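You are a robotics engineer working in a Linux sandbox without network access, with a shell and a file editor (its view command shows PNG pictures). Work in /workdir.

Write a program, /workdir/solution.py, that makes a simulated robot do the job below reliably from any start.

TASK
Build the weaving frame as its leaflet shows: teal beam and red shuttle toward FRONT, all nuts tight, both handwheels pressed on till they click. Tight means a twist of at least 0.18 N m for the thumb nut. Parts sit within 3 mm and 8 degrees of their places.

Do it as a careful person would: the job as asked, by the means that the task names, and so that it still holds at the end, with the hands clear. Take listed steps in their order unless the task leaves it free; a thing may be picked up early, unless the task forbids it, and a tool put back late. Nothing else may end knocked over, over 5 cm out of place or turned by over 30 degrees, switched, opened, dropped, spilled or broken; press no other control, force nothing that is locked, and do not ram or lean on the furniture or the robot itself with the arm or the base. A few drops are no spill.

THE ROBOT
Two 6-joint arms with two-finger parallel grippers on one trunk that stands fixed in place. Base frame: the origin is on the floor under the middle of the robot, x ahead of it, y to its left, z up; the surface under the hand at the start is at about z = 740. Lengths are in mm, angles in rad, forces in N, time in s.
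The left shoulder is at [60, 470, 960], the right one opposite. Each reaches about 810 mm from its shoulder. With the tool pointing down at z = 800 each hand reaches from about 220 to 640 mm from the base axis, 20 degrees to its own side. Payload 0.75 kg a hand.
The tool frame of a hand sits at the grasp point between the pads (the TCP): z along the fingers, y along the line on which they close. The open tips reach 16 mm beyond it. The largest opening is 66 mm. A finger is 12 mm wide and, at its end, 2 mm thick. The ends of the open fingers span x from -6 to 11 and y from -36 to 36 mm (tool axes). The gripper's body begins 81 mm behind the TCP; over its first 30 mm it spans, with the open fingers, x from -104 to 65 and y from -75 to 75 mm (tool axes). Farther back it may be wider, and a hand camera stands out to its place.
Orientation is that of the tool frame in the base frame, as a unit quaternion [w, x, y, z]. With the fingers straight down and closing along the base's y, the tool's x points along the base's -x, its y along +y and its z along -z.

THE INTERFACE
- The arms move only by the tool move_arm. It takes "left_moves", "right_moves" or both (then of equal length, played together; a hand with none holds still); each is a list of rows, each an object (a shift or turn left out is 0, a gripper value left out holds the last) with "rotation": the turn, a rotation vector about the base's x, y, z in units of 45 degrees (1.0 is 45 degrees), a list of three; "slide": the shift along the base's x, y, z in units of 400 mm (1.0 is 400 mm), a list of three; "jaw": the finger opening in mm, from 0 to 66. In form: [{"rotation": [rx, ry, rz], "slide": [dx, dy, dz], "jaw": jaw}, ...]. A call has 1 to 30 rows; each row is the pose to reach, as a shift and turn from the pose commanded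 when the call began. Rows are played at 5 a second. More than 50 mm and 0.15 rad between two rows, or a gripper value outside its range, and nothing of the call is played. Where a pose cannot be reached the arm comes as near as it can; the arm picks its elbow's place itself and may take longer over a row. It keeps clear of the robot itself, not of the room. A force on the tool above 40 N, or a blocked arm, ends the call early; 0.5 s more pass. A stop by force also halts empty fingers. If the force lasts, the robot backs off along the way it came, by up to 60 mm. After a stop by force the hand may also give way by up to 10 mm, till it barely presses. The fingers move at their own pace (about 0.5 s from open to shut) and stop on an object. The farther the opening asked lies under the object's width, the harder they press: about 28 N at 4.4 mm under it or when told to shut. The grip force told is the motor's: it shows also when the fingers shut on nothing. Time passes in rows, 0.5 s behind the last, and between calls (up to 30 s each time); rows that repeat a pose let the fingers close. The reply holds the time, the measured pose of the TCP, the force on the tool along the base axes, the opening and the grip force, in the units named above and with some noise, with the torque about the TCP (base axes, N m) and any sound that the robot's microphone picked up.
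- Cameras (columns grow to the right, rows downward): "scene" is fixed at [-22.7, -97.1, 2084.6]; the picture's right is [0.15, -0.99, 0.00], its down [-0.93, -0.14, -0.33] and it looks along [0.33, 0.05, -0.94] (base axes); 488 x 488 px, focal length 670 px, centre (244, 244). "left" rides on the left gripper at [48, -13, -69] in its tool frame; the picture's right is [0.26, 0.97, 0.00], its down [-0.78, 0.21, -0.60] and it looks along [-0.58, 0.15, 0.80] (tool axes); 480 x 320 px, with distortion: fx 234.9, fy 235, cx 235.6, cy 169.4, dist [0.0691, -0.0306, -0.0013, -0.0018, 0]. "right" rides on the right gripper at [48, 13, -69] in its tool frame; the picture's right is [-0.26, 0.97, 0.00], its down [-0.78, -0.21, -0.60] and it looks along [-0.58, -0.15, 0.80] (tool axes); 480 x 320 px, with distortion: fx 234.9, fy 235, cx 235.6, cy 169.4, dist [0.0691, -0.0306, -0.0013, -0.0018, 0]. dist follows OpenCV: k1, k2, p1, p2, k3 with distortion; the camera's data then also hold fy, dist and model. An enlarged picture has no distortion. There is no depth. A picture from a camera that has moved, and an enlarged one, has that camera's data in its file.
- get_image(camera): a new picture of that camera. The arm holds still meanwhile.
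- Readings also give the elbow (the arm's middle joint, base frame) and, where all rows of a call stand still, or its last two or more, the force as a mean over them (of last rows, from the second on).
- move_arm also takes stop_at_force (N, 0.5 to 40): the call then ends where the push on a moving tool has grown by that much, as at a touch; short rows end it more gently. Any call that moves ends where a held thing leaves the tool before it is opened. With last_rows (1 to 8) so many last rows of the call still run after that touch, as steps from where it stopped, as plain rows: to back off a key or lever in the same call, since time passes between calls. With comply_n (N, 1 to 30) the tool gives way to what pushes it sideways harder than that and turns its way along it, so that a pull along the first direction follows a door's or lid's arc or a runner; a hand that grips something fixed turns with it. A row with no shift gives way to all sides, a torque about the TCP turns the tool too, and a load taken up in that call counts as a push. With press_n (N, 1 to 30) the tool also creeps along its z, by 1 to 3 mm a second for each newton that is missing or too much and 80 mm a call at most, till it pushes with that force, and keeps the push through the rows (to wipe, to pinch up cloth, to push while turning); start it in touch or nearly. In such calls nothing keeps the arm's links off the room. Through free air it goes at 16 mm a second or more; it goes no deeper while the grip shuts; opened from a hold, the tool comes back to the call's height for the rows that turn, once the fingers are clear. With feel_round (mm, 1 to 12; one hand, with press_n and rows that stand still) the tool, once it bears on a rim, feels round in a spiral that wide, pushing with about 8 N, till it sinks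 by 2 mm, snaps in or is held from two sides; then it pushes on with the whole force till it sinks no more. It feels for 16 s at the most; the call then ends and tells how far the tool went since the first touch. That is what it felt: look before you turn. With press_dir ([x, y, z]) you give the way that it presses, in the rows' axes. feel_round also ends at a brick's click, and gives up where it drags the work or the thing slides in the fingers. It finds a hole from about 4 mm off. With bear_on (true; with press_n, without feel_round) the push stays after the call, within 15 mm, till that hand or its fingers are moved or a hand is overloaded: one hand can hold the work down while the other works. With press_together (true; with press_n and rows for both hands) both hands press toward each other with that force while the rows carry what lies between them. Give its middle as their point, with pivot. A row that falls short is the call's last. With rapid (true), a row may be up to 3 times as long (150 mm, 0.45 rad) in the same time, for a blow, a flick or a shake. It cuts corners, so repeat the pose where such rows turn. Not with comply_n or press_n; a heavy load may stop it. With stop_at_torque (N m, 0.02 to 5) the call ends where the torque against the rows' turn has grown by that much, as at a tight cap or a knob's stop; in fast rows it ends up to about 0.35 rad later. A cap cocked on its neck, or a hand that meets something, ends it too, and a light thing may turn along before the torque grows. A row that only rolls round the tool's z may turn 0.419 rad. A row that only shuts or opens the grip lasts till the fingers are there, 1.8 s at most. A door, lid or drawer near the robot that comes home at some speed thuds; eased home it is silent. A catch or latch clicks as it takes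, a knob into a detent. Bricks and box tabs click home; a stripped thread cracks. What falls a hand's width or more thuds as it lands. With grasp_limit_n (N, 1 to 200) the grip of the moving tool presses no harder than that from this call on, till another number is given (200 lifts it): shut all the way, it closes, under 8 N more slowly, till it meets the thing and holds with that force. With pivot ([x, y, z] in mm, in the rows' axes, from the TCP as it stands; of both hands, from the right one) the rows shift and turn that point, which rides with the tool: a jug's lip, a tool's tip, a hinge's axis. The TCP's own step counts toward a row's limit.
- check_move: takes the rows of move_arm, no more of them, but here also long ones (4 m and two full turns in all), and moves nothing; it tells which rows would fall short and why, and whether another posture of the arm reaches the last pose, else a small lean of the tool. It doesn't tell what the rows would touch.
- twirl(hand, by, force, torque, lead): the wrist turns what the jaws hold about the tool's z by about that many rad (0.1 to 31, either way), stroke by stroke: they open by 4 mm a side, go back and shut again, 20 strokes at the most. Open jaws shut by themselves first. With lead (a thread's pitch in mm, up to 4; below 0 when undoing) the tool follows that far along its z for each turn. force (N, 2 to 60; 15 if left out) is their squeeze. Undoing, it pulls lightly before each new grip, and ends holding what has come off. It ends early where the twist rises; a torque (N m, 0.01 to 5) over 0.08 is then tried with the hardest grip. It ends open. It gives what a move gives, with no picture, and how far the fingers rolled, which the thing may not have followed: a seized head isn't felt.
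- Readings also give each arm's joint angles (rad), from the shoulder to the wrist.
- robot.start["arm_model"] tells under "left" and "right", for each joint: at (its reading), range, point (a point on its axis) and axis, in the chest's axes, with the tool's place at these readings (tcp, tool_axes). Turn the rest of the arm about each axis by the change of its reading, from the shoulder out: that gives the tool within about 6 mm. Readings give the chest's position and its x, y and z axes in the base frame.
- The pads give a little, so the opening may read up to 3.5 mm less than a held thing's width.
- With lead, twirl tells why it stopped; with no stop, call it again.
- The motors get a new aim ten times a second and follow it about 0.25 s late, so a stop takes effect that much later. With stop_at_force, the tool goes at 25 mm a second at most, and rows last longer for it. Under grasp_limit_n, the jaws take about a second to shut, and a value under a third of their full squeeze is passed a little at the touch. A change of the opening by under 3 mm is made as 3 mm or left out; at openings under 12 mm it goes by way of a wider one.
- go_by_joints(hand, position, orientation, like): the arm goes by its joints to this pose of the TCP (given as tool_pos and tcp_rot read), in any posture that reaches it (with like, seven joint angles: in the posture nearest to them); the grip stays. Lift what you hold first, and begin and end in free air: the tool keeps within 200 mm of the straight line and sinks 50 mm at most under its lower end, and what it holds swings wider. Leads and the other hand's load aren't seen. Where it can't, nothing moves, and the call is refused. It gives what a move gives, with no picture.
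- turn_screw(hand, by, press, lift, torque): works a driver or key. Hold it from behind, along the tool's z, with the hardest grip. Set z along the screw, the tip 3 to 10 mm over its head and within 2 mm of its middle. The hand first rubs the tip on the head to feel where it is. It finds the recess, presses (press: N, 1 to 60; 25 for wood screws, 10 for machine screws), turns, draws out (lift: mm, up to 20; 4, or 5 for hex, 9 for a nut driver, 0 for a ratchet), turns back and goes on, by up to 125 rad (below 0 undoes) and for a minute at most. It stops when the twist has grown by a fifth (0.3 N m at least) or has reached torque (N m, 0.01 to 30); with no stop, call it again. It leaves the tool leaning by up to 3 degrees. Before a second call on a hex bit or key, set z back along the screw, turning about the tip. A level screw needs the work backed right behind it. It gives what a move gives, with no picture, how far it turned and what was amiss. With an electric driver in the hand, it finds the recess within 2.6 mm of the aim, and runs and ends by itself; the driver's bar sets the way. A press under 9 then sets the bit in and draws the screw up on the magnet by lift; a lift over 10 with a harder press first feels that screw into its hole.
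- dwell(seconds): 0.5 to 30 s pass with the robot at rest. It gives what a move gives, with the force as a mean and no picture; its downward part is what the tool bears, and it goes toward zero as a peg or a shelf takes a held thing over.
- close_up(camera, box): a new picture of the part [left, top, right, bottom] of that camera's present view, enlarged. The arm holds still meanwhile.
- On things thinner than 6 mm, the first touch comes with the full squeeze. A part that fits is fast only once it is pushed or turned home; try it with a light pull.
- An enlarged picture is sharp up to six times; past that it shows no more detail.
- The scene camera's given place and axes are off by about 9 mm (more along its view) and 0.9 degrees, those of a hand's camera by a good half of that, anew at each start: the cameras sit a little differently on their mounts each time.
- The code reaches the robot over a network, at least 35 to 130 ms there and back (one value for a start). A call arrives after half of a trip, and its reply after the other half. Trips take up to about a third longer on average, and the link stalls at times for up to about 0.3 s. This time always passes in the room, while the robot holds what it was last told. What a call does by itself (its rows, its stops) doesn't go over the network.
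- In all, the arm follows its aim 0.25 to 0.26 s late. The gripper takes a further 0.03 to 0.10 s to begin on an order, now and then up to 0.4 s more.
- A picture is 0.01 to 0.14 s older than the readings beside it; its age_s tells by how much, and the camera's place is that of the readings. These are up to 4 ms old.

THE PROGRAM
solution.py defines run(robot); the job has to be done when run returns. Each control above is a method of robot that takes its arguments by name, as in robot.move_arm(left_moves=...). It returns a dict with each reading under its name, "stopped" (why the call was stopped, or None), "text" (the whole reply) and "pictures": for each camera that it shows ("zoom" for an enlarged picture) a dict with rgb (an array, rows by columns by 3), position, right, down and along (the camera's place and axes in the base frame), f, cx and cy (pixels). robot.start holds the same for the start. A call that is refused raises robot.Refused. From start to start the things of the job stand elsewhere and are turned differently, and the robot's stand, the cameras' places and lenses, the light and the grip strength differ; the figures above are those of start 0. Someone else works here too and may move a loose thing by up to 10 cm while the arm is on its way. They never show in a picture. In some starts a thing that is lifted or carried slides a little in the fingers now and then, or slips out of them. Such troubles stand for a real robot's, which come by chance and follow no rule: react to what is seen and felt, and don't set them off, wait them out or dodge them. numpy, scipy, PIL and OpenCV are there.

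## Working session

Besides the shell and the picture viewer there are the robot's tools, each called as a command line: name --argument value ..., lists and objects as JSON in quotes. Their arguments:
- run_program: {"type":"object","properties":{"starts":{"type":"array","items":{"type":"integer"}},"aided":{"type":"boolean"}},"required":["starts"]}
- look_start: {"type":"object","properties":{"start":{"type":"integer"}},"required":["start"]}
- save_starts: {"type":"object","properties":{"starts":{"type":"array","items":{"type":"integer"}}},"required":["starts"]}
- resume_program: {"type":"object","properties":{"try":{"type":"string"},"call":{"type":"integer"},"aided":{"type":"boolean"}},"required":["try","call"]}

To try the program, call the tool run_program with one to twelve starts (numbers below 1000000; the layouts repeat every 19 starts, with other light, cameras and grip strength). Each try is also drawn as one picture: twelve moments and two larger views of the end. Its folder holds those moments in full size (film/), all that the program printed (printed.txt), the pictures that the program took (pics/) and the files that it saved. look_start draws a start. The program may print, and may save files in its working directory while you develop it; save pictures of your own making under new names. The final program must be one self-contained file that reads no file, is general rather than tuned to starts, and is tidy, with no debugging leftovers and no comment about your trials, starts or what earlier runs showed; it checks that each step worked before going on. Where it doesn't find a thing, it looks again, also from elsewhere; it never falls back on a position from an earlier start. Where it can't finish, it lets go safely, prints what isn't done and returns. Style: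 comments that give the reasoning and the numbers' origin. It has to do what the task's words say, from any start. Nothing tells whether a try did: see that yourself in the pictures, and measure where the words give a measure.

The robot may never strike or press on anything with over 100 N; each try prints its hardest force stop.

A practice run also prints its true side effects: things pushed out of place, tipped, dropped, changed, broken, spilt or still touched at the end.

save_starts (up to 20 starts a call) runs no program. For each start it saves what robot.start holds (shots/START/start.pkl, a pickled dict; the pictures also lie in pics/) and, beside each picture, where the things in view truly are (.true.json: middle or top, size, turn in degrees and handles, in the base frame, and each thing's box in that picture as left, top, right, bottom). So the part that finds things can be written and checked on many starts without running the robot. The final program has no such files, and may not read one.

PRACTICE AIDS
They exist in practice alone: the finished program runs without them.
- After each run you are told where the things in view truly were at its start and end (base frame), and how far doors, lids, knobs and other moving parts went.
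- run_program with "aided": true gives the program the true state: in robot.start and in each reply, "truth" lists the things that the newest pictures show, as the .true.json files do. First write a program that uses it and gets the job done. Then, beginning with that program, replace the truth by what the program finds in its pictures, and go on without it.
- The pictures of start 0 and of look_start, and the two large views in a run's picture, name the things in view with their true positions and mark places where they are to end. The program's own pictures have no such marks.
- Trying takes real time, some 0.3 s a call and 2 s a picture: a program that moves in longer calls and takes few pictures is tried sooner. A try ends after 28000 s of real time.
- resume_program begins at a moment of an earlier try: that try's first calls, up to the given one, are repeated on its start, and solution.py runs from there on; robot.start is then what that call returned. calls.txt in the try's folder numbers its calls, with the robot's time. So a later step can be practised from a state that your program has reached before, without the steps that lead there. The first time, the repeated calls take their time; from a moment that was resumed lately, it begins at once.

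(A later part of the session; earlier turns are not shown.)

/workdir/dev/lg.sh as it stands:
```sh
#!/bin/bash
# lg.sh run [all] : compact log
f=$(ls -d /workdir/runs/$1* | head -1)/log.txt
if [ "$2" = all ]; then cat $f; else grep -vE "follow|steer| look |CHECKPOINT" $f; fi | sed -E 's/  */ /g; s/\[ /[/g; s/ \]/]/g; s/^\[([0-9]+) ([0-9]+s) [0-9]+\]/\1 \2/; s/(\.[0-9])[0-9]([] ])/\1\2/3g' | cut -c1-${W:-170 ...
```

```bash
cd /workdir; cat src/i_bench.py src/g_search.py
```

```text
# ======================================================================================
# The bench: what is known of the room, getting about in it, and looking at things.
# ======================================================================================

DOWN = spin(EY, np.pi)  # the tool pointing down, its camera on the robot's side
REST = np.array([0.7, -0.62, 2.2, 0.0, 1.56, 0.7])  # folded beside the mat, hand high
MAT_OVER_FLOOR = 749.0  # the table's 740 and the mat's 9; the calibration refines it


class Bench:
    def __init__(self, robot):
        self.robot = robot
        self.arms = [Arm(robot, name) for name in ("left", "right")]
        self.arms[0].other, self.arms[1].other = self.arms[::-1]
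        self.fixtures = [Thing(name, SHAPES[name], pose()) for name in ("mat", "table")]
        self.parts = [Thing(name, SHAPES[name]) for name, kind in KINDS.items()
                      for _ in range(kind[0])]
        self.base, self.surveyed = self.parts[0], False
        self.failures = 0  # each one changes what is tried next

    @property
    def things(self):
        return self.fixtures + [part for part in self.parts if part.T is not None]

    def heights(self, without=(), more=()):
        placed = [(t.shape, t.T) for t in self.things
                  if t.holder is None and t not in without and t.name != "table"]
        if any(part.T is None for part in self.parts):  # then keep over the tallest of them
            placed.append((Shape([box(both(260), both(430), (0, 95), "wood")]), pose()))
        return Heights(self.arms[0].model.stand(), placed + list(more))

    def route(self, arm, goal):
        """Joint knots to the goal that keep clear, by way of raised poses if need be."""
        points, heights = arm.outline(), self.heights()

        def raised(q, lift):
            T = arm.model.tool(q)
            inward = unit((arm.model.stand() @ links(arm.side, q)[0] - T)[:3, 3] * (1, 1, 0))
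            poses = np.array([pose(EZ * lift + inward * pull) @ T for pull in (0, 20, 50, 90)])
            able = np.flatnonzero(arm.reaches(poses) > 0)
            return [arm.model.joints(poses[able[0]])] if lift and len(able) else []

        lifts = sorted(itertools.product((0, 25, 50, 90, 140), repeat=2), key=sum)
        for margin, (first, last) in itertools.product((12.0, 6.0), lifts):
            knots = [arm.q] + raised(arm.q, first) + raised(goal, last) + [goal]
            path = np.concatenate([np.linspace(a, b, 2 + int(np.abs(b - a).max() / 0.015))
                                   for a, b in zip(knots, knots[1:])])
            poses, spare = arm.model.tool(path), arm.spare(path)
            # The ends may be tighter than the way between them, and straight up is always out.
            gone, left = gap(poses[0], poses), gap(poses, poses[-1])
            starting, ending = (np.linalg.norm(way[:, :3], axis=1) < 2 * margin for way in (gone, left))
            starting |= ((np.linalg.norm(gone[:, :2], axis=1) < margin) & (gone[:, 2] > 0)
                         & (np.linalg.norm(gone[:, 3:], axis=1) < 3 * DEG))
            if (spare.min() >= min(spare[0] - 0.01, max(spare[-1], -0.04) - 0.01, 0)
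                    and heights.clear(poses[~starting & ~ending], points, margin).all()
                    and heights.clear(poses[ending | starting & (first == 0)], points, 0.8).all()):
                hands, arms = arm.off_other(poses, points), arm.off_other_arm(path) - 80
                if all(room.min() >= min(room[0] - 3, 2 * margin) for room in (hands, arms)):
                    return knots[1:]
        raise Trouble(f"no free way for the {arm.name} arm", arm.load)

    def travel(self, arm, goal, jaw=None, alone=True):
        """Takes an arm to these joint readings through free air. Unless both are to work
        together, the other one first goes to its rest."""
        if alone:
            try:
                self.rest(arm.other)
            except Trouble:  # this one may be in its way
                self.rest(arm)
                self.rest(arm.other)
        knots = self.route(arm, goal)
        arm.bias = pose()
        reply = arm.follow(arm.paced(knots, 36 if arm.load is None else 26), jaw)
        far, turned = size_of(gap(arm.tool, arm.model.tool(goal)))
        if reply["stopped"] or far > 20 or turned > 6:
            log('travel', arm.q - goal)  #DEV
            raise Trouble(f"the {arm.name} arm was held up on its way")

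    def rest(self, arm):
        if np.abs(arm.q - REST).max() > 0.1:
            self.travel(arm, REST, alone=False)

    def outlooks(self, arm, target, distance):
        """The joint readings and tool poses that show a point ahead of the fingers, with the
        heading and the two leans of each, and how steeply it looks down."""
        mount = arm.model.mount()
        spot = carry(mount, unit(np.array([0, -0.36, 1])) * distance)  # clear of the fingers
        out = unit((target - arm.shoulder) * (1, 1, 0))
        choices = np.array(list(itertools.product(
            range(-180, 180, 15), range(-30, 61, 10), range(-30, 31, 15)))) * DEG
        tilts = Rotation.from_rotvec(choices[:, 1:2] * np.cross(out, EZ) + choices[:, 2:] * out)
        poses = hinge(2, choices[:, 0]) @ DOWN
        poses[:, :3, :3] = tilts.as_matrix() @ poses[:, :3, :3]
        poses[:, :3, 3] = target - poses[:, :3, :3] @ spot
        steepness = -unit(target - (poses @ mount)[:, :3, 3])[:, 2]
        good = (arm.reaches(poses) > 0.02) & (steepness > 0.45)
        return arm.model.joints(poses)[good], poses[good], choices[good], steepness[good]

    def viewpoints(self, arm, target, distance, heading=None, lean=(0, 0)):
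        """Joint readings that show a point, best first."""
        q, poses, choices, steepness = self.outlooks(arm, target, distance)
        cost = np.linalg.norm(choices[:, 1:] - np.array(lean) * DEG, axis=1) + 3 * (1 - steepness)
        cost += (0.15 * np.abs(q - arm.q).max(1) if heading is None
                 else 0.7 * np.abs(wrap(choices[:, 0] - heading * DEG)))
        good = np.argsort(cost)[:120]
        return q[good[self.heights().clear(poses[good], arm.outline(), 12.0)]]

    def view_of(self, arm, target, distance, heading=None, lean=(0, 0)):
        """Goes and looks at a point. Returns None if this arm cannot get it in view."""
        for farther in (1.0, 1.25, 1.6):
            goals = self.viewpoints(arm, np.array(target, float), distance * farther, heading, lean)
            if len(goals):
                self.travel(arm, goals[0], WIDEST if arm.load is None else None)
                return arm.look()
        return None

    def calibrate(self, arm):
        """Finds the camera's seat and the arm's errors. Returns views of its half of the mat."""
        side = arm.side
        # The first view takes in a corner of the mat, which tells the bold squares apart.
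        corner, distance = np.array([-120, side * 290.0, 0]), 290 - 25 * (self.failures % 4)
        self.travel(arm, self.viewpoints(arm, corner, distance, (0, 25, -25)[self.failures % 3])[0])
        shots = []
        for opening in (22.0, 42.0, WIDEST):
            arm.grip(opening)
            shots.append((arm.shoot(), arm.opening))
        arm.model.first_mount, agrees = find_mount(side, shots)
        log('mount', arm.name, gap(nominal_mount(side), arm.model.first_mount) * [1, 1, 1, 1e3, 1e3, 1e3], agrees)  #DEV
        if agrees < ENOUGH:
            raise Trouble(f"the {arm.name} hand's camera does not make out its fingers")
        if not arm.look(shots[-1][0]).placed:
            for distance, heading in ((220, 0), (200, 30), (240, -30), (170, 0)):
                view = self.view_of(arm, (-125, side * 305, 0), distance, side * heading)
                if view is not None and view.placed:
                    break
            else:
                raise Trouble(f"the {arm.name} hand's camera does not make out the mat's grid")
        # Headings and leans differ, so that each joint's error shows.
        views = [self.view_of(arm, (x, side * y, 0), 250, side * heading, (ahead, side * aside))
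                 for x, y, heading, ahead, aside in (
                     (-110, 200, 0, 0, 0), (-70, 320, 60, -10, 15), (70, 320, 15, 0, -15),
                     (90, 200, -30, 10, 0), (0, 200, -75, 20, 15), (-120, 50, -30, 10, -15),
                     (60, 30, 0, 20, 0))]
        views = [view for view in views if view is not None]
        if sum(view.placed for view in views) < 4:
            raise Trouble(f"the {arm.name} hand's views of the mat do not agree")
        return views

    def unfold(self):
        """From wherever they start, both arms go outward, level or rising, to their rests."""
        paths = [arm.paced(arm.straight(arm.model.tool(REST)), 36) for arm in self.arms]
        count = max(len(path) for path in paths)
        rows = {arm.name + "_moves": arm.rows(arm.aims(np.r_[path, [REST] * count][:count])[0], WIDEST)
                for arm, path in zip(self.arms, paths)}
        self.arms[0].note(self.robot.move_arm(**rows))

    def nearest_arms(self, point):
        """The arms, the nearer one first; but one with a load comes last."""
        return sorted(self.arms, key=lambda arm: (arm.load is not None,
                                                  np.linalg.norm(arm.shoulder - point)))

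    def look_at(self, point, distance, heading=None):
        for arm in self.nearest_arms(point):
            view = self.view_of(arm, point, distance, heading)
            if view is not None:
                return view
        return None

    def side_views(self, arm, part, T, more=(), shunned=()):
        """The joint readings and tool poses from which an arm's camera sees the face of a long
        part at pose T, best first, and their costs. more: what else may hide it."""
        half = (part.shape.high - part.shape.low) / 2
        along = np.eye(3)[half.argmax()]
        target, points = carry(T, part.shape.middle), carry(T, SKINS[part.name][::5])
        q, poses = (np.concatenate(v) for v in zip(*[self.outlooks(arm, target, far)[:2]
                                                     for far in (190, 230, 280)]))
        mount = arm.model.mount()
        cameras = (poses @ mount)[:, :3, 3]
        sight = unit(target - cameras)
        cost = (np.linalg.norm(target - cameras, axis=1) / 150 + 0.15 * np.abs(q - arm.q).max(1)
                + 4 * np.linalg.norm(np.abs(sight @ T[:3, :3]) - np.where(along, 0.3, 0.67), axis=1))
        for view in shunned:
            cost += 1.5 * (sight @ unit(target - view.T[:3, 3]) > np.cos(25 * DEG))
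        # Both ends should be in the picture, and clear of the fingers.
        ends = carry(T, part.shape.middle + np.outer(both(0.95), half * along))
        ends = inverse(poses @ mount) @ np.r_[ends.T, [[1, 1]]]
        ends = (ends[:, :3] / ends[:, 2:3]).swapaxes(1, 2).reshape(-1, 3)
        fingers = [(Thing("fingers", fingers_shape(WIDEST)), inverse(mount))]
        lost = cast(fingers, np.zeros(3), ends)[1] != UNKNOWN
        cost += (lost | (np.abs(ends[:, :2]) > (0.95, 0.66)).any(1)).reshape(-1, 2).sum(1)
        stage = [(t, t.T) for t in self.things
                 if t in self.parts and t is not part and t.holder is None]
        cells = np.rint(6 * sight) @ (400, 20, 1)
        for cell in np.unique(cells):
            camera = cameras[cells == cell].mean(0)
            met = cast(stage + list(more), camera, unit(points - camera))[0]
            cost[cells == cell] += 6 * np.mean(met < np.linalg.norm(points - camera, axis=1) - 4)
        best = np.argsort(cost)[:900]
        best = best[self.heights().clear(poses[best], arm.outline(), 12.0)]
        return q[best], poses[best], cost[best]

    def look_across(self, part, shunned):
        """A view of a long part from the side, by a free hand, and from elsewhere than before."""
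        offers = [(cost[0], arm, q[0]) for arm in self.arms if arm.load is None
                  for q, _, cost in [self.side_views(arm, part, part.T, (), shunned)] if len(q)]
        if not offers:
            return None
        _, arm, q = min(offers, key=lambda offer: offer[0])
        self.travel(arm, q, WIDEST)
        return arm.look()

    def haunts(self, name):
        """The poses at which a part is looked for first."""
        return [pose(place) for place in HOLDERS.get(name, ())]

    def find_all(self, parts, views, near=None):
        """Finds the parts whose places are unknown. While some stay missing, it goes and
        looks at doubtful matches and where the views show least, first round the place where
        they last were. With more views, it is content with weaker matches."""
        spots = np.array(list(itertools.product(range(-180, 181, 30), range(-360, 421, 30), [0.0])))
        wanted = np.ones(len(spots))
        if near is not None:
            wanted += 8 * (np.linalg.norm((spots - near)[:, :2], axis=1) < 130)
        close = np.linalg.norm(spots[:, None] - spots, axis=2) < 75
        views, counted, studied = list(views), 0, []
        caps = [part for part in parts if part.name == "cap" and part.T is None]
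        for round_ in range(18):
            hints = []
            for name in KINDS:
                missing = [part for part in parts if part.name == name and part.T is None]
                if missing and views:
                    hints += search(missing, self.haunts(name), views, self.things,
                                    self.arms[0].model.stand(), max(0.7 - 0.05 * round_, ENOUGH))
            if all(part.T is not None for part in parts):
                # Seen from above only, a cap's height and which way up it lies are in doubt.
                fresh = [cap for cap in caps
                         if all(np.linalg.norm(cap.middle - place) > 25 for place in studied)]
                if not fresh:
                    return
                for cap in fresh:
                    studied.append(cap.middle)
                    first = [view for view in [self.look_across(cap, ())] if view]
                    views += first + [view for view in [self.look_across(cap, first)] if view]
                for cap in fresh:
                    cap.T = None
                continue
            for view in views[counted:]:
                depth, pixels = view.depth(spots), view.project(spots)
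                met = cast(view.stage(self.things), view.T[:3, 3], view.rays(pixels))[0]
                wanted[view.holds(pixels, 15) & (met > depth - 25) & (depth < 380)] *= 0.3
            counted = len(views)
            spot = np.argmax(close @ wanted)
            target = hints[0] if hints and round_ % 2 == 0 else spots[spot]
            wanted[np.linalg.norm(spots - target, axis=1) < 75] *= 0.5
            view = self.look_at(target, 230, (0, 50, -50)[round_ % 3])
            views += [view] * (view is not None)
        raise Trouble("not to be found: " + ", ".join(part.name for part in parts if part.T is None))

    def survey(self):
        """Finds the mat, calibrates both arms and finds all parts, each time from the start."""
        for arm in self.arms:
            self.rest(arm)
        replies = self.robot.start, self.robot.get_image(camera="scene")
        mat = find_mat([reply["pictures"]["scene"] for reply in replies], MAT_OVER_FLOOR)
        log('mat', mat[:3, 3], yaw_of(mat) / DEG)  #DEV
        if mat is None:
            raise Trouble("the mat is not to be found")
        for arm in self.arms:
            arm.model, arm.bias = Calibration(arm.side, inverse(mat)), pose()
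        for part in self.parts:
            part.T = None
        self.find_all(self.parts, [view for arm in self.arms for view in self.calibrate(arm)])
        self.surveyed = True

# ======================================================================================
# Searching the pictures for a part: its colour tells where to try, its edges decide.
# ======================================================================================

UPRIGHT, ON_SIDE, ON_OTHER_SIDE, UPSIDE_DOWN = (spin(EX, a * np.pi / 2) for a in (0, 1, -1, 2))
FLAT_DOWN = [UPRIGHT, spin(EY, np.pi / 2), spin(EY, -np.pi / 2)]
# For each kind: how many there are, the colour to look for, and the ways it can lie.
KINDS = {
    "base": (1, "board", [UPRIGHT]),
    "side": (2, "wood", [UPRIGHT, ON_SIDE]),
    "teal beam": (1, "teal", [UPRIGHT]),
    "cream beam": (1, "cream", [UPRIGHT]),
    "heddle": (1, "wood", FLAT_DOWN[:2]),
    "shuttle": (1, "red", FLAT_DOWN[:2]),
    "shed stick": (1, "walnut", FLAT_DOWN[:2]),
    "wheel": (2, "black", [UPRIGHT, ON_SIDE, ON_OTHER_SIDE]),
    "nut": (4, "brass", [UPRIGHT, UPSIDE_DOWN, ON_SIDE]),
    "cap": (4, "walnut", [UPRIGHT, ON_SIDE, ON_OTHER_SIDE, UPSIDE_DOWN]),
}
# The places that the mat's rack and cradles have for parts; they are tried first.
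HOLDERS = {"shuttle": [(-75, -245, 16.7)], "shed stick": [(-28, -245, 16.6)],
           "teal beam": [(27, -245, 22)], "cream beam": [(93, -245, 22)],
           "heddle": [(148, -245, 12.6)], "wheel": [(-134, -150, 23.4), (-134, -220, 23.4)]}
HALF_TURN = spin(EZ, np.pi)
MAT_TOP = Shape([box(both(MAT_HALF[0] - 6), both(MAT_HALF[1] - 6), (-1, 0), "mat")])


def doubt_of(across, up, tilt, yaw):
    """A pose's covariance from its spreads in mm and degrees."""
    return np.diag(np.array([across, across, up, tilt * DEG, tilt * DEG, yaw * DEG]) ** 2)


def covered(view, stage):
    """The pixels that these things take up, and a little more."""
    mask = np.zeros(view.rgb.shape[:2], np.uint8)
    for thing, T in stage:
        for solid in thing.shape.solids[thing.name in ("mat", "table"):]:
            corners = carry(T, solid.corners)
            if view.depth(corners).min() < 20:
                corners = carry(T, np.linspace(*solid.ends.swapaxes(0, 1), 30).reshape(-1, 3))
            corners = corners[view.depth(corners) >= 20]
            if len(corners):
                pixels = np.rint(view.project(corners)).astype(np.int32)
                cv2.fillConvexPoly(mask, cv2.convexHull(pixels), 1)
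    return cv2.dilate(mask, np.ones((3, 3))) > 0


def looks_like(view, material):
    """For each pixel, from 0 to 1, whether it has that material's colour."""
    k = MATERIALS.index(material)
    rgb = cv2.GaussianBlur(view.rgb, (0, 0), 0.8)
    tone, table = chroma(rgb), CHROMAS[MATERIALS.index("table")]
    off = np.linalg.norm(tone - CHROMAS[k], axis=2) / TONE_SPREAD[k]
    if material == "walnut":  # the table is as dark where it is shaded, but yellower
        off += 6 * ((tone - CHROMAS[k]) @ unit(table - CHROMAS[k]) / 0.27 - 0.15).clip(0)
    # Brightness counts against the mat's: shade takes much away, a gleam adds little.
    light = np.log(rgb.mean(2) + LOG_FLOOR) - BRIGHTNESS[k]
    if view.blue.mean() > 0.02:
        light -= np.log(np.median(rgb[view.blue].mean(1)) + LOG_FLOOR) - BRIGHTNESS[0]
    off = np.hypot(off, np.maximum(light - 0.25, -0.7 - light).clip(0) / 0.12)
    return (1 / (1 + (off / 2) ** 4) * ~view.blue).astype(np.float32)


def lay(name, T, heights):
    """The part at that place, tipped and lowered till it lies as low as it can."""
    shape = SHAPES[name]
    T, middle = T @ pose(shape.middle), shape.middle
    tips = np.arange(-27, 28, 3) * DEG if name == "cap" else [0]
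    trials = np.array([nudge(T, np.r_[0, 0, 0, a, b, 0]) @ pose(-middle)
                       for a, b in itertools.product(tips, repeat=2)])
    points = SKINS[name] @ trials[:, :3, :3].swapaxes(1, 2) + trials[:, None, :3, 3]
    lifts = (heights.under(points, 0.0) - points[..., 2]).max(1)
    tipped = np.linalg.norm(gap(trials, T)[:, 3:], axis=1)
    best = np.argmin(lifts + 4 * tipped)
    return shift(z=lifts[best]) @ trials[best]


def likely_places(name, views, things, heights, count):
    """Poses at which the part would account for colour not accounted for."""
    _, material, rests = KINDS[name]
    shape, cell = SHAPES[name], 3.0
    # The yellow cloth, off the mat's left end, would pass for brass.
    low, high = (-220.0, -400.0), (220.0, 400.0 if name == "nut" else 460.0)
    votes = []
    for view in views:
        taken = covered(view, view.stage(things))
        # Over the mat, anything that is not blue is worth a try; beside it, all is pale wood.
        over_mat = covered(view, [(Thing("mat's top", MAT_TOP), pose())]) & ~view.blue
        telling = np.where(over_mat | (material not in ("wood", "board")), 2, 1)
        vote = np.maximum(telling * looks_like(view, material) - 1, 1.4 * over_mat - 1)
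        votes.append(np.dstack([vote * ~taken, ~taken]))
    coloured = np.concatenate([s.corners for s in shape.solids
                               if s.material == MATERIALS.index(material)])
    places = []
    for rest, ground in itertools.product(rests, (4, TABLE_Z + 2) if name == "cap" else (2,)):
        corners = carry(rest, coloured - shape.middle)
        level = (corners[:, 2].max() + corners[:, 2].min()) / 2 - carry(
            rest, shape.corners - shape.middle)[:, 2].min()
        total = 0
        for view, vote in zip(views, votes):
            laid, seen = from_above(view, level + ground, low, high, cell, vote.astype(np.float32))
            total = total + laid * seen[..., None]
        evidence = (total[..., 0] / (total[..., 1] + 0.7)).astype(np.float32)
        size = int(np.abs(corners).max() * 1.5 / cell) + 5
        scores, yaws = [], np.arange(0, 180, np.clip(400 / shape.radius, 4, 15)) * DEG
        for yaw in yaws:
            inside = np.zeros((2 * size + 1,) * 2, np.uint8)
            cells = carry(spin(EZ, yaw), corners)[:, 1::-1] / cell + size
            cv2.fillConvexPoly(inside, cv2.convexHull(np.rint(cells).astype(np.int32)), 1)
            around = cv2.dilate(inside, np.ones((9, 9))) - cv2.dilate(inside, np.ones((3, 3)))
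            kernel = inside / inside.sum() - 0.5 * around / around.sum()
            scores.append(cv2.filter2D(evidence, -1, kernel.astype(np.float32)))
        best, yaw_at = np.max(scores, 0), yaws[np.argmax(scores, 0)]
        for _ in range(count):
            i, j = np.unravel_index(best.argmax(), best.shape)
            if best[i, j] < 0.3:
                break
            for half in (pose(), HALF_TURN):
                T = flat(*(low + cell * np.array([i, j])), 0, yaw_at[i, j]) @ half @ rest
                places.append(lay(name, T @ pose(-shape.middle), heights))
            cv2.circle(best, (int(j), int(i)), int(min(shape.radius, 35) / cell), -9, -1)
    return places


def best_views(thing, T, views, things, count):
    """The views that show most of a thing at that pose, the nearer the better."""
    points = carry(T, SKINS[thing.name][::1 + len(SKINS[thing.name]) // 60])
    worth = np.zeros(len(views))
    for k, view in enumerate(views):
        depth = view.depth(points)
        inside = view.holds(view.project(points), 3) & (depth > 20)
        if inside.any():
            stage = [(t, P) for t, P in view.stage(things) if t is not thing]
            met = cast(stage, view.T[:3, 3], view.rays(view.project(points[inside])))[0]
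            worth[k] = (met > depth[inside] - 3).sum() / len(points) / np.median(depth[inside])
    return [views[k] for k in np.argsort(-worth)[:count] if worth[k] > 0.25 * worth.max()]


def try_at(thing, T, views, things, rough=1.0, riders=()):
    """Fits a part from a rough pose, with the (thing, pose on it) pairs that ride on it.
    Returns how well the edges show, and the pose."""
    views = best_views(thing, T, views, things, 4)
    if not views:
        return 0.0, T
    loose = thing.name == "cap"
    spread = doubt_of(5 * rough, 4 if loose else 1.5, 12 if loose else 1.5, 8 * rough)
    turns = np.linspace(-1, 1, 7) * rough * 8 / thing.shape.radius
    middle = carry(T, thing.shape.middle) - T[:3, 3]
    search = np.array([np.r_[(x, y, 0) - np.cross(EZ * yaw, middle), 0, 0, yaw] for x, y, yaw in
                       itertools.product(*[np.linspace(-8, 8, 9) * rough] * 2, turns)])
    group, poses = zip((thing, T), *[(rider, T @ on) for rider, on in riders])
    poses, _, merit = fit(group, views, things, spread, (10 * rough, 4.0, 2.5, 1.5), poses, search)
    return merit, poses[0]


ENOUGH = 0.5  # the agreement from which a part counts as seen; wrong poses reach about 0.4
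SURE = 0.75  # from here on, a fit needs no second thoughts
# How a fit may have gone wrong, as moves in the part's own frame. Along a side the slots repeat.
# A cap is nearly a plain block, and may lie on its back or lean on something.
MISTAKES = {"side": [shift(x) for x in range(-60, 61, 15)],
            "cap": [shift(z=CAP_HEIGHT / 2) @ spin(EX, (half + lean) * DEG) @ shift(z=-CAP_HEIGHT / 2)
                    for half in (0, 180) for lean in (-25, 0, 25)]}


def apart(shape, A, B):
    """How far any corner of a shape's box moves from one pose to the other."""
    corners = list(itertools.product(*zip(shape.low, shape.high)))
    return np.linalg.norm(carry(A, corners) - carry(B, corners), axis=1).max()


def overlaps(thing, other):
    """Whether a good part of one thing would lie inside the other."""
    points = carry(inverse(other.T) @ thing.T, 0.7 * SKINS[thing.name] + 0.3 * thing.shape.middle)
    inside = [(points @ solid.normals.T < solid.offsets).all(1) for solid in other.shape.solids]
    return np.any(inside, 0).mean() > 0.3


def search(missing, haunts, views, things, stand, enough):
    """Gives poses to as many of these parts, all of one kind, as the views show. Returns
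    the places where something like them shows, but not well enough."""
    name, found, hints = missing[0].name, [], []
    probe = Thing(name, SHAPES[name])
    for rough in (0, 1, 2):
        known, places = [t for t in things if t not in missing] + found, haunts
        if rough:
            heights = Heights(stand, [(t.shape, t.T) for t in known if t.holder is None])
            places = likely_places(name, views, known, heights, len(missing) - len(found) + rough)
        if rough == 2 and name == "cap":  # a gleam may leave too little colour to tell its heading
            middles = [carry(T, probe.shape.middle)[:2] for T in reversed(places)]
            spots = {tuple(np.rint(middle / 20)): middle for middle in middles}
            places = [lay(name, flat(*spot, 0, yaw * DEG) @ pose(-probe.shape.middle), heights)
                      for spot in spots.values() for yaw in range(0, 360, 36)]
        tries = sorted((try_at(probe, T, views, known, max(rough, 1)) for T in places),
                       key=lambda pair: -pair[0])
        # A second go, from where the first ended, catches parts that were only half met.
        again, beyond_doubt = [], 0.95 if name == "cap" else SURE
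        for merit, T in tries:
            if 0.3 < merit < beyond_doubt and all(apart(probe.shape, T, P) > 4 for P in again):
                again.append(T)
        tries += [try_at(probe, T @ mistake, views, known)
                  for T in again[:12] for mistake in MISTAKES.get(name, [pose()])]
        for merit, probe.T in sorted(tries, key=lambda pair: -pair[0]):
            if merit < ENOUGH or len(found) == len(missing):
                break
            if any(overlaps(probe, t) for t in known + found
                   if t.name not in ("mat", "table", "base")):
                continue
            if rough and merit < enough:
                hints.append(probe.middle)
            else:
                found.append(missing[len(found)])
                found[-1].T = probe.T
                log('found', name, merit, probe.middle.round(1), probe.T[:3, 2], round(yaw_of(probe.T) / DEG))  #DEV
        if len(found) == len(missing):
            return []
    return hints
```

```bash
cd /workdir/dev; W=190 ./lg.sh 064_start105 all | grep -n -i -E "MOVE|TROUBLE|found cap|SEATED\? cap|END|PLAN" | head -90; ls ../runs/064_start105 ../runs/064_start105/film | head -40
```

```text
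52:45 59s found cap 1.02 [-89.3 353.3 6.6] [0.17 0.0 0.9] -170
53:45 59s found cap 1.01 [98. 292.5 10.3] [0. 0.07 1.] 48
54:45 59s found cap 0.96 [171.4 276.3 5.5] [0.31 0.0 0.9] 17
55:45 59s found cap 0.95 [57.2 395.8 -0.6] [-0.01 -0.0 -1.] -41
73:62 110s found cap 1.12 [98.1 292.4 10.1] [-0.01 0.0 1.] 48
74:62 110s found cap 0.98 [171.2 276.4 5.5] [0.32 0.0 0.9] 16
75:62 110s found cap 0.87 [-89.4 353.3 7.] [0.15 0.0 0.9] -171
76:62 110s found cap 0.8 [-179. 456.5 44.8] [0.69 -0.39 0.6] 170
82:67 150s found cap 0.63 [57.6 395.4 -5.8] [-0.02 0.0 1.] -4
84:67 150s MOVE side left 2.43 to [0. 70.] lean [0.5 0. -0.87]
127:95 193s PLAN [(15, 90, -35), (-52, 34, -66)] ['side', 'nut', 'nut'] 46.92
128:95 193s MOVE nut right 2.18 to [-142.11 -283.1 0.0] lean [0.2 0. -0.9]
155:114 227s PLAN [(15, 90, -35), (-52, 34, -66)] ['side', 'nut'] 48.74
156:114 227s MOVE nut left 2.17 to [-138.68 296.3 0.0] lean [0.2 0. -0.9]
183:132 253s PLAN [(-7, 36, 40), (-62, 36, 80), (-84, 51, 90)] [] 51.78
225:166 297s PLAN [(-60, 41, 75), (-83, 45, 88)] [] 53.42
262:195 337s MOVE side left 3.09 to [0. -70.] lean [0.5 0. -0.87]
309:228 382s MOVE teal beam right 2.19 to [-66. 0.] lean [0. 0.26 -0.9]
365:265 424s MOVE cream beam right 2.3 to [66. 0.] lean [0. -0.26 -0.97]
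423:304 465s MOVE cap left 2.18 to [95. 70.] lean [0.26 0. -0.9]
472:341 518s SEATED? cap True 1.42 [0.13 0.8 -0.6 5. 12.0 12.5]
474:341 518s MOVE cap left 2.53 to [-95. 70.] lean [-0.26 0. -0.9]
525:381 571s SEATED? cap True 1.18 [-0.29 0.8 -0.4 7.2 13.2 3.7]
527:381 571s MOVE cap left 2.97 to [95. -70.] lean [0. 0.26 -0.9]
576:417 613s SEATED? cap True 2.01 [0.45 0.6 -1.0 16.6 30.5 4.9]
578:417 613s PLAN [(-87, 32, 89)] [] 32.86
607:438 639s MOVE cap left 5.5 to [-91.36 37.47 21.8] lean [0.5 0. -0.8]
636:460 675s MOVE cap right 2.25 to [-95. -70.] lean [0. 0. -1.]
686:497 722s SEATED? cap True 1.09 [-0.89 -0.0 -0.3 5.9 1.3 -7.3]
688:497 722s MOVE nut left 2.26 to [95. -70.] lean [0. 0. -1.]
785:595 888s MOVE nut left 2.26 to [95. 70.] lean [0. 0. -1.]
871:683 1050s MOVE nut right 2.65 to [-95. -70.] lean [0. 0. -1.]
877:686 1056s TROUBLE the nut lies otherwise than planned for 
884:690 1063s MOVE nut right 3.27 to [-95. -70.] lean [0. 0. -1.]
888:692 1068s TROUBLE the nut is not where it was 
905:700 1083s MOVE nut right 3.76 to [-95. -70.] lean [0. 0. -1.]
994:790 1237s MOVE nut left 4.47 to [-87.18 35.6 15.3] lean [0.2 0. -0.9]
1026:813 1270s MOVE nut right 2.3 to [-95. 70.] lean [0. 0. -1.]
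1110:898 1435s MOVE wheel right 3.03 to [-66. -89.] lean [0. 0.5 -0.87]
1151:930 1497s MOVE wheel right 3.55 to [66. -89.] lean [0. 0.26 -0.9]
1199:969 1565s MOVE heddle right 2.18 to [0. 0.] lean [0. -0.26 -0.9]
1222:983 1590s ends [np.float64(0.66), np.float64(0.63), np.float64(0.6), np.float64(0.62), np.float64(0.59)] [-0.34 1.31 -0.3 17.3 -4.5 -0.7]
1240:995 1600s ends [np.float64(0.62), np.float64(0.53), np.float64(0.62), np.float64(0.54), np.float64(0.54)] [-0.66 1.08 -0.1 14.1 -0.7 -1.8]
1251:1000 1604s ends [np.float64(0.65), np.float64(0.57), np.float64(0.65), np.float64(0.57), np.float64(0.56)] [-0.49 1.13 -0.0 15.9 -1.4 -3.0]
1268:1012 1617s MOVE shuttle right 2.91 to [-30. 0.] lean [0. 0. -1.]
1310:1041 1660s ends [np.float64(0.73), np.float64(0.74), np.float64(0.73), np.float64(0.66), np.float64(0.72)] [4.65 -0.54 0.5 -2.2 7.0 -1.8]
1325:1050 1666s ends [np.float64(0.74), np.float64(0.72), np.float64(0.74), np.float64(0.66), np.float64(0.73)] [-3.39 0.97 1.7 11.4 -3.7 -1.3]
1360:1077 1703s MOVE shed stick right 2.91 to [30. 0.] lean [0. 0. -1.]
1383:1092 1730s ends [np.float64(0.62), np.float64(0.64), np.float64(0.6), np.float64(0.53), np.float64(0.6)] [1.05 -1.89 -0.5 -60.4 7.1 2.5]
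1400:1103 1739s ends [np.float64(0.52), np.float64(0.52), np.float64(0.36), np.float64(0.43), np.float64(0.49)] [0.97 -1.97 -0.7 -58.1 7.5 5.7]
1416:1113 1747s ends [np.float64(0.49), np.float64(0.49), np.float64(0.45), np.float64(0.42), np.float64(0.45)] [0.66 -0.49 -0.2 -17.8 1.6 0.6]
1446:1129 1770s SEATED? cap True 1.89 [0.03 -0.4 -0.4 -8.9 -12.2 33.0]
1448:1129 1770s SEATED? cap True 1.47 [0.64 -0.2 -0.1 -3.5 9.4 -14.3]
1450:1129 1770s SEATED? cap True 2.03 [1.07 -0.3 -0.3 17.1 -3.1 -53.1]
1452:1129 1770s SEATED? cap True 1.17 [0.58 -0.0 -0.3 6.9 17.9 2.3]
1478:1137 1796s END True the last check
../runs/064_start105:
calls.txt
film
film.png
log.txt
pics
printed.txt
solution.py
state
views

../runs/064_start105/film:
00_0s.png
01_44s.png
02_102s.png
03_203s.png
04_279s.png
05_429s.png
06_594s.png
07_873s.png
08_1022s.png
09_1260s.png
10_1478s.png
11_1797s.png
```

```bash
cd /workdir; cat src/b_things.py; cat dev/lg.sh; sed -n 1,60p dev/vv.py
```

```text
# The kit's sizes were measured in close pictures. The mat's frame has its origin in the
# middle of the mat's top, with x away from the robot; the base's x points away from FRONT.
TABLE_Z, MAT_HALF, GRID_HALF = -9.0, np.array([169.0, 359.2]), np.array([160, 350])
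BOARD, SIDE_HEIGHT, CAP_HEIGHT, NUT_HEIGHT, STUD_TOP = 16.0, 45.0, 12.0, 17.0, 82.0
STUD_X, STUD_Y = 95.0, 70.0
BEAM_X, STICK_X = 66.0, 30.0
SLOTS = [(0.0, 4.5, 17.0), (STICK_X, 3.5, 33.0), (BEAM_X, 6.5, 25.0)]  # x, half width, floor


def base_shape():
    def ring(inset, z):
        return [(a * (115 - inset), b * (86 - inset), z)
                for a, b in ((-1, -1), (1, -1), (1, 1), (-1, 1))]

    solids = [Solid([ring(0, 0), ring(0, BOARD - 1.2), ring(0.3, BOARD - 0.5), ring(1, BOARD)],
                    "board"), box((-108.8, -95), both(25), (BOARD, BOARD + 0.1), "label")]
    for x, y in itertools.product(both(STUD_X), both(STUD_Y)):
        solids += [lathe(2, [(BOARD, 2.9), (69, 2.9)], "mirror", (x, y, 0), 12),
                   lathe(2, [(69, 3), (STUD_TOP - 1, 3), (STUD_TOP, 2.1)], "steel", (x, y, 0), 12)]
    return Shape(solids)


def side_shape():
    limits = sorted([(x * s + w * t, floor if t < 0 else SIDE_HEIGHT)
                     for x, w, floor in SLOTS for s in {1, 1 - 2 * (x > 0)} for t in (-1, 1)])
    limits = [(-110, SIDE_HEIGHT)] + limits + [(110, 0)]
    solids = [box(both(110), both(10), (0, SLOTS[0][2]), "wood")]
    solids += [box((a, b), both(10), (SLOTS[0][2], top), "wood")
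               for (a, top), (b, _) in zip(limits, limits[1:]) if top > SLOTS[0][2]]
    return Shape(solids + [bore(x, SIDE_HEIGHT) for x in both(STUD_X)])


def bore(x, height):
    """A hole shows as a dark disc on both faces."""
    return lathe(2, [(-0.03, 3.6), (height + 0.03, 3.6)], "hole", (x, 0, 0), 12)


def beam_shape(colour):
    return Shape([lathe(1, [(-50, 14.6), (50, 14.6)], colour),
                  lathe(1, [(-59, 14), (59, 14)], "wood"),
                  lathe(1, [(-93.5, 6), (81, 6)], "wood")])


def slat_shape(half, height, drop, material, *more):
    """The heddle and the sticks rest on their ends; the middle hangs between the sides."""
    return Shape([box(both(half), both(80), (0, height), material),
                  box(both(half), both(59), (-drop, 0), material), *more])


def cradle_solids(x, y):
    return [box((x + a, x + b), (y + c, y + d), (0, top), "wood") for a, b, c, d, top in (
        (-26, 26, 9, 15, 12), (-26, 26, -15, -9, 12), (20.6, 26, -9, 9, 12), (-26, -20.6, -9, 9, 12),
        (-20.6, 20.6, -9, 9, 3))]


def mat_shape():
    """The mat with the holders that are fixed on it."""
    solids = [box(both(MAT_HALF[0]), both(MAT_HALF[1]), (TABLE_Z, 0), "mat"),
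              box((-65, 155), (277, 283), (0, 8), "wood"),
              box((-65, 155), (324, 338), (0, 8), "wood")]
    solids += cradle_solids(-134, -150) + cradle_solids(-134, -220)
    solids += [box((-92, 167), (y - 7, y + 7), (0, 24), "wood") for y in (-177, -315)]
    return Shape(solids)


SHAPES = {
    "base": base_shape(),
    "side": side_shape(),
    "teal beam": beam_shape("teal"),
    "cream beam": beam_shape("cream"),
    "cap": Shape([box((-13, 43), both(10), (0, CAP_HEIGHT), "walnut"),
                  box((23.5, 34.5), both(9), (-6, 0), "tongue"), bore(0, CAP_HEIGHT)]),
    "nut": Shape([lathe(2, [(4, 12.75), (15.8, 12.75)], "mirror"),
                  lathe(2, [(4.1, 11.8), (NUT_HEIGHT, 11.8)], "brass"),
                  lathe(2, [(0, 8), (4, 8)], "mirror", n=12),
                  lathe(2, [(-0.03, 3.2), (1, 3.2)], "hole", n=12)]),
    "wheel": Shape([lathe(1, [(-8, 18.4), (-6.5, 19.75), (6.5, 19.75), (8, 18.4)], "black", n=32),
                    lathe(1, [(0, 6.5), (8.03, 6.5)], "hole"),
                    lathe(1, [(-8.1, 8), (0, 8)], "brass")]),
    "heddle": slat_shape(4, 76, 6, "wood", box(both(4.02), both(60), (8, 64), "mirror")),
    "shed stick": slat_shape(3, 23.5, 8, "walnut"),
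    "shuttle": slat_shape(3, 23.5, 8, "wood", box(both(5.2), both(52.5), (-1, 18), "red")),
    "mat": mat_shape(),
    "table": Shape([box((-205, 420), (-420, 560), (-40, TABLE_Z), "table")]),
}

# The fingers, measured in the hands' own pictures: x along the tip, y outward from the
# gripping face, z along the tool. Their faces toe in by 0.1 rad, so they hold by the tips.
FINGER_TIP = 16.0
FINGER = [[(-1.56, 0, FINGER_TIP), (8.41, 0, FINGER_TIP), (8.41, 1.88, FINGER_TIP),
           (-1.56, 1.88, FINGER_TIP)],
          [(-17.85, 4.55, -30), (17.57, 4.55, -30), (17.57, 22.3, -30), (-17.85, 22.3, -30)]]
KNUCKLE = [FINGER[1], [(-25, 6, -45), (29.5, 6, -45), (29.5, 29, -45), (-25, 29, -45)],
           [(-25, 6, -56), (29.5, 6, -56), (29.5, 29, -56), (-25, 29, -56)]]


def fingers_shape(opening):
    return Shape([Solid((np.array(rings) + (0, opening / 2, 0)) * (1, side, 1), "finger")
                  for rings in (FINGER, KNUCKLE) for side in (-1, 1)])
#!/bin/bash
# lg.sh run [all] : compact log
f=$(ls -d /workdir/runs/$1* | head -1)/log.txt
if [ "$2" = all ]; then cat $f; else grep -vE "follow|steer| look |CHECKPOINT" $f; fi | sed -E 's/  */ /g; s/\[ /[/g; s/ \]/]/g; s/^\[([0-9]+) ([0-9]+s) [0-9]+\]/\1 \2/; s/(\.[0-9])[0-9]([] ])/\1\2/3g' | cut -c1-${W:-170}
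# usage: vv.py prefix start:n start:n ... [s=] [raw] [odd]
from core import *
pre=sys.argv[1]; items=[a.split(':') for a in sys.argv[2:] if ':' in a]
sc=([float(a[2:]) for a in sys.argv if a.startswith('s=')]+[1])[0]; ims=[]
for s,n in items:
    v=load_view(f'/workdir/runs/{pre}_start{s}/views/{int(n):03d}.pkl'); g=min(2,110/np.median(v.rgb)) if np.median(v.rgb)<110 else 1
    im=cv2.resize(np.clip(v.rgb*g,0,255).astype(np.uint8),None,fx=sc,fy=sc,interpolation=cv2.INTER_CUBIC) if 'raw' in sys.argv or 'odd' in sys.argv else overlay(v,v.things,sc=sc,gain=g,only=list(KINDS))
    if 'odd' in sys.argv:
        taken = cv2.dilate(np.uint8(covered(v, v.stage(v.things))), np.ones((15, 15))) > 0
        odd = covered(v, [(Thing("mat's top", MAT_TOP), pose())]) & ~taken & ~v.blue
        m=cv2.resize(cv2.erode(np.uint8(odd), np.ones((7, 7))),None,fx=sc,fy=sc,interpolation=0)
        cv2.drawContours(im,cv2.findContours(m,0,1)[0],-1,(255,0,0),1)
    ims.append(im)
sheet(ims,'/workdir/pics/a.png',cols=max(1,int(1500/(480*sc))),labels=[':'.join(i) for i in items])
```

```bash
cd /workdir/dev; W=190 ./lg.sh 064_start105 all | awk '$1>=45 && $1<=67' | grep -v follow | cut -c1-150 | tail -32; W=190 ./lg.sh 064_start105 all | awk '$1>=438 && $1<=500' | grep -v -E "follow|steer" | cut -c1-170
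```

```text
45 59s found teal beam 0.9 [27. -250.8 22.] [0.01 0. 1.] 0
45 59s found cream beam 0.83 [92.7 -250.9 22.3] [0.01 -0. 1.] 0
45 59s found heddle 0.72 [148. -244.9 46.6] [0.01 -0. 1.] 0
45 59s found shuttle 0.78 [-75.1 -244.6 24.3] [0. -0. 1.] 0
45 59s found shed stick 0.89 [-28.1 -245.1 24.7] [-0.01 0.0 1.] 0
45 59s found wheel 0.8 [-134.1 -150. 23.] [-0. 0.02 1.] 0
45 59s found wheel 0.72 [-134. -220. 23.] [0. -0.01 1.] 0
45 59s found nut 0.87 [-125. 49.2 8.7] [-0. -0. 1.] 2
45 59s found nut 0.83 [-120.8 251.1 8.6] [-0. -0. 1.] -2
45 59s found nut 0.83 [-124.9 146.3 8.7] [-0. -0. 1.] 179
45 59s found nut 0.77 [-125. 208. 8.8] [0. -0. 1.] -3
45 59s found cap 1.02 [-89.3 353.3 6.6] [0.17 0.0 0.9] -170
45 59s found cap 1.01 [98. 292.5 10.3] [0. 0.07 1.] 48
45 59s found cap 0.96 [171.4 276.3 5.5] [0.31 0.0 0.9] 17
45 59s found cap 0.95 [57.2 395.8 -0.6] [-0.01 -0.0 -1.] -41
48 84s #17 look left True [0. 0.6 -0.4 -4.4 2.2 0.2] 2 1.74
50 88s #18 look left True [-0.9 0.2 0.3 -2.9 -3.9 3.6] 4 0.97
52 91s #19 look left True [-0. 0.3 -0.3 -0.4 0.1 0.5] 0 0.85
54 97s #20 look left True [-0.1 0.5 0.4 -1.5 0.6 -0.7] 1 0.75
56 102s #21 look left True [-0.1 0.1 -0.5 -3.2 -0.1 0.] 1 0.75
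58 105s #22 look left True [-0.5 0.4 0.2 -0.9 -1. 1.7] 1 0.85
60 107s #23 look left True [0.4 0.1 0.4 -0.2 -1.9 -0.6] 2 0.76
62 110s #24 look left True [0.1 0.2 -0. -1.4 0.1 0.4] 0 0.7
62 110s found cap 1.12 [98.1 292.4 10.1] [-0.01 0.0 1.] 48
62 110s found cap 0.98 [171.2 276.4 5.5] [0.32 0.0 0.9] 16
62 110s found cap 0.87 [-89.4 353.3 7.] [0.15 0.0 0.9] -171
62 110s found cap 0.8 [-179. 456.5 44.8] [0.69 -0.39 0.6] 170
64 138s #25 look left True [-0.3 -0.2 0.4 0.1 -0.5 -0.2] 1 0.72
67 150s #26 look right False [0. 0. 0. 0. 0. 0.] False 1.67
67 150s found cap 0.63 [57.6 395.4 -5.8] [-0.02 0.0 1.] -4
67 150s CHECKPOINT 67
67 150s MOVE side left 2.43 to [0. 70.] lean [0.5 0. -0.87]
438 639s #80 look left True [0.2 -0. 0. -0.3 1. 1.4] 1 0.57
438 639s frame 0.79 [0.15 -0.1 -0.5 3.6 1.2 -2.4]
438 639s measure base 8 tries 0 0.79 [-0.01 0.0 -0.1 0.4 0.1 -1.0]
438 639s measured [-5.23 -0.3 -40.14]
438 639s CHECKPOINT 438
438 639s MOVE cap left 5.5 to [-91.36 37.47 21.8] lean [0.5 0. -0.8]
440 644s #81 look left True [-0.4 0.4 0.1 0. -1. 2.6] 3 0.57
440 644s measure cap 1 tries 0 0.87 [0.76 0.5 -0.0 -19.5 -1.0 36.0]
440 644s odd 0.0
444 648s reached [-0.17 0.13 -0.5]
445 649s gripped 18.9 20
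447 651s #82 look left True [-0.4 0.2 0.2 0.3 -0.6 2.1] 2 0.57
447 651s measure cap 1 tries 0 0.76 [-1.26 0.1 0.5 -21.6 13.1 -6.8]
451 667s #83 look left False [0. 0. 0. 0. 0. 0.] False 0.56
451 667s measure cap 1 tries 10 0.56 [0.26 0.0 -0.8 -9.9 12.4 -7.5]
451 667s odd 0.0
457 672s lowered -0.32 of 0.5 owed 1.44 [0.2 -0.9 0.2 -6.5 -2.8 2.7] [-2.5 2.8 1.7]
460 675s #84 look left True [0. -0. 0.1 -0.2 -1.1 1.1] 1 0.55
460 675s measure cap 1 tries 1 0.75 [0.79 1.9 -1.0 -34.8 -8.6 6.9]
460 675s CHECKPOINT 460
460 675s MOVE cap right 2.25 to [-95. -70.] lean [0. 0. -1.]
463 684s #85 look right True [0.2 0. -0.2 -0.1 -0.5 0.5] 1 0.58
463 684s measure cap 1 tries 5 0.67 [0.21 0.1 -0.0 8.7 1.7 -6.3]
463 684s odd 0.0
467 688s reached [-0.2 0.54 -1.1]
468 689s gripped 18.9 20
470 691s #86 look right True [0.3 0.4 0.1 -1. -0.2 -0.8] 1 0.58
470 691s measure cap 1 tries 0 0.97 [-0.37 0.2 0.1 3. -0.3 6.8]
473 702s #87 look right True [0.3 0.2 0.3 -0.7 0.4 0.3] 1 0.6
473 702s measure base 8 tries 0 0.88 [0.02 0.3 0.0 -0.1 -0.0 3.2]
473 702s measure cap 1 tries 0 0.9 [0.34 0.05 -0.0 -5.8 2.7 5.2]
473 702s peck 0 height 39.96 True [2.95 -0.0 -39.9 7.1 1.5 7.5]
481 709s lowered 16.89 of 16.5 owed 0.47 [-0.4 -0.6 -16.8 -1.4 -7.7 -5.2] [-0.0 -0.5 1.9]
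482 709s #88 look right True [0.3 -0.1 -0. -0.5 0.4 0.2] 1 0.59
482 709s measure base 8 tries 0 0.87 [-0.04 -0.0 0.0 -0. -0.1 0.5]
482 709s measure cap 1 tries 0 0.9 [0.35 -0.22 -0.0 -11.1 -0.3 2.5]
482 709s peck 1 height 16.85 False [0.63 0. -16.8 9.0 -4.3 -1.2]
494 720s lowered -0.27 of 0.0 owed 1.44 [-0.7 0.2 0.2 0.1 -33.2 1.5] [1.3 -1.7 2.3]
497 722s #89 look right True [0.1 -0.2 0.1 0.2 -0.1 -0.] 0 0.58
497 722s measure base 8 tries 0 0.89 [-0.06 0.0 -0.0 -0.0 -0.2 0.9]
497 722s measure cap 1 tries 0 0.76 [-0.89 -0.0 -0.3 5.9 1.3 -7.3]
497 722s SEATED? cap True 1.09 [-0.89 -0.0 -0.3 5.9 1.3 -7.3]
497 722s CHECKPOINT 497
497 722s MOVE nut left 2.26 to [95. -70.] lean [0. 0. -1.]
500 731s #90 look left True [0.6 0.5 -0.3 -2.2 0.9 0.2] 4 0.55
500 731s measure nut 1 tries 2 0.71 [0.17 0.2 -0.0 -2.0 -4.7 -0.0]
500 731s odd 0.0
```

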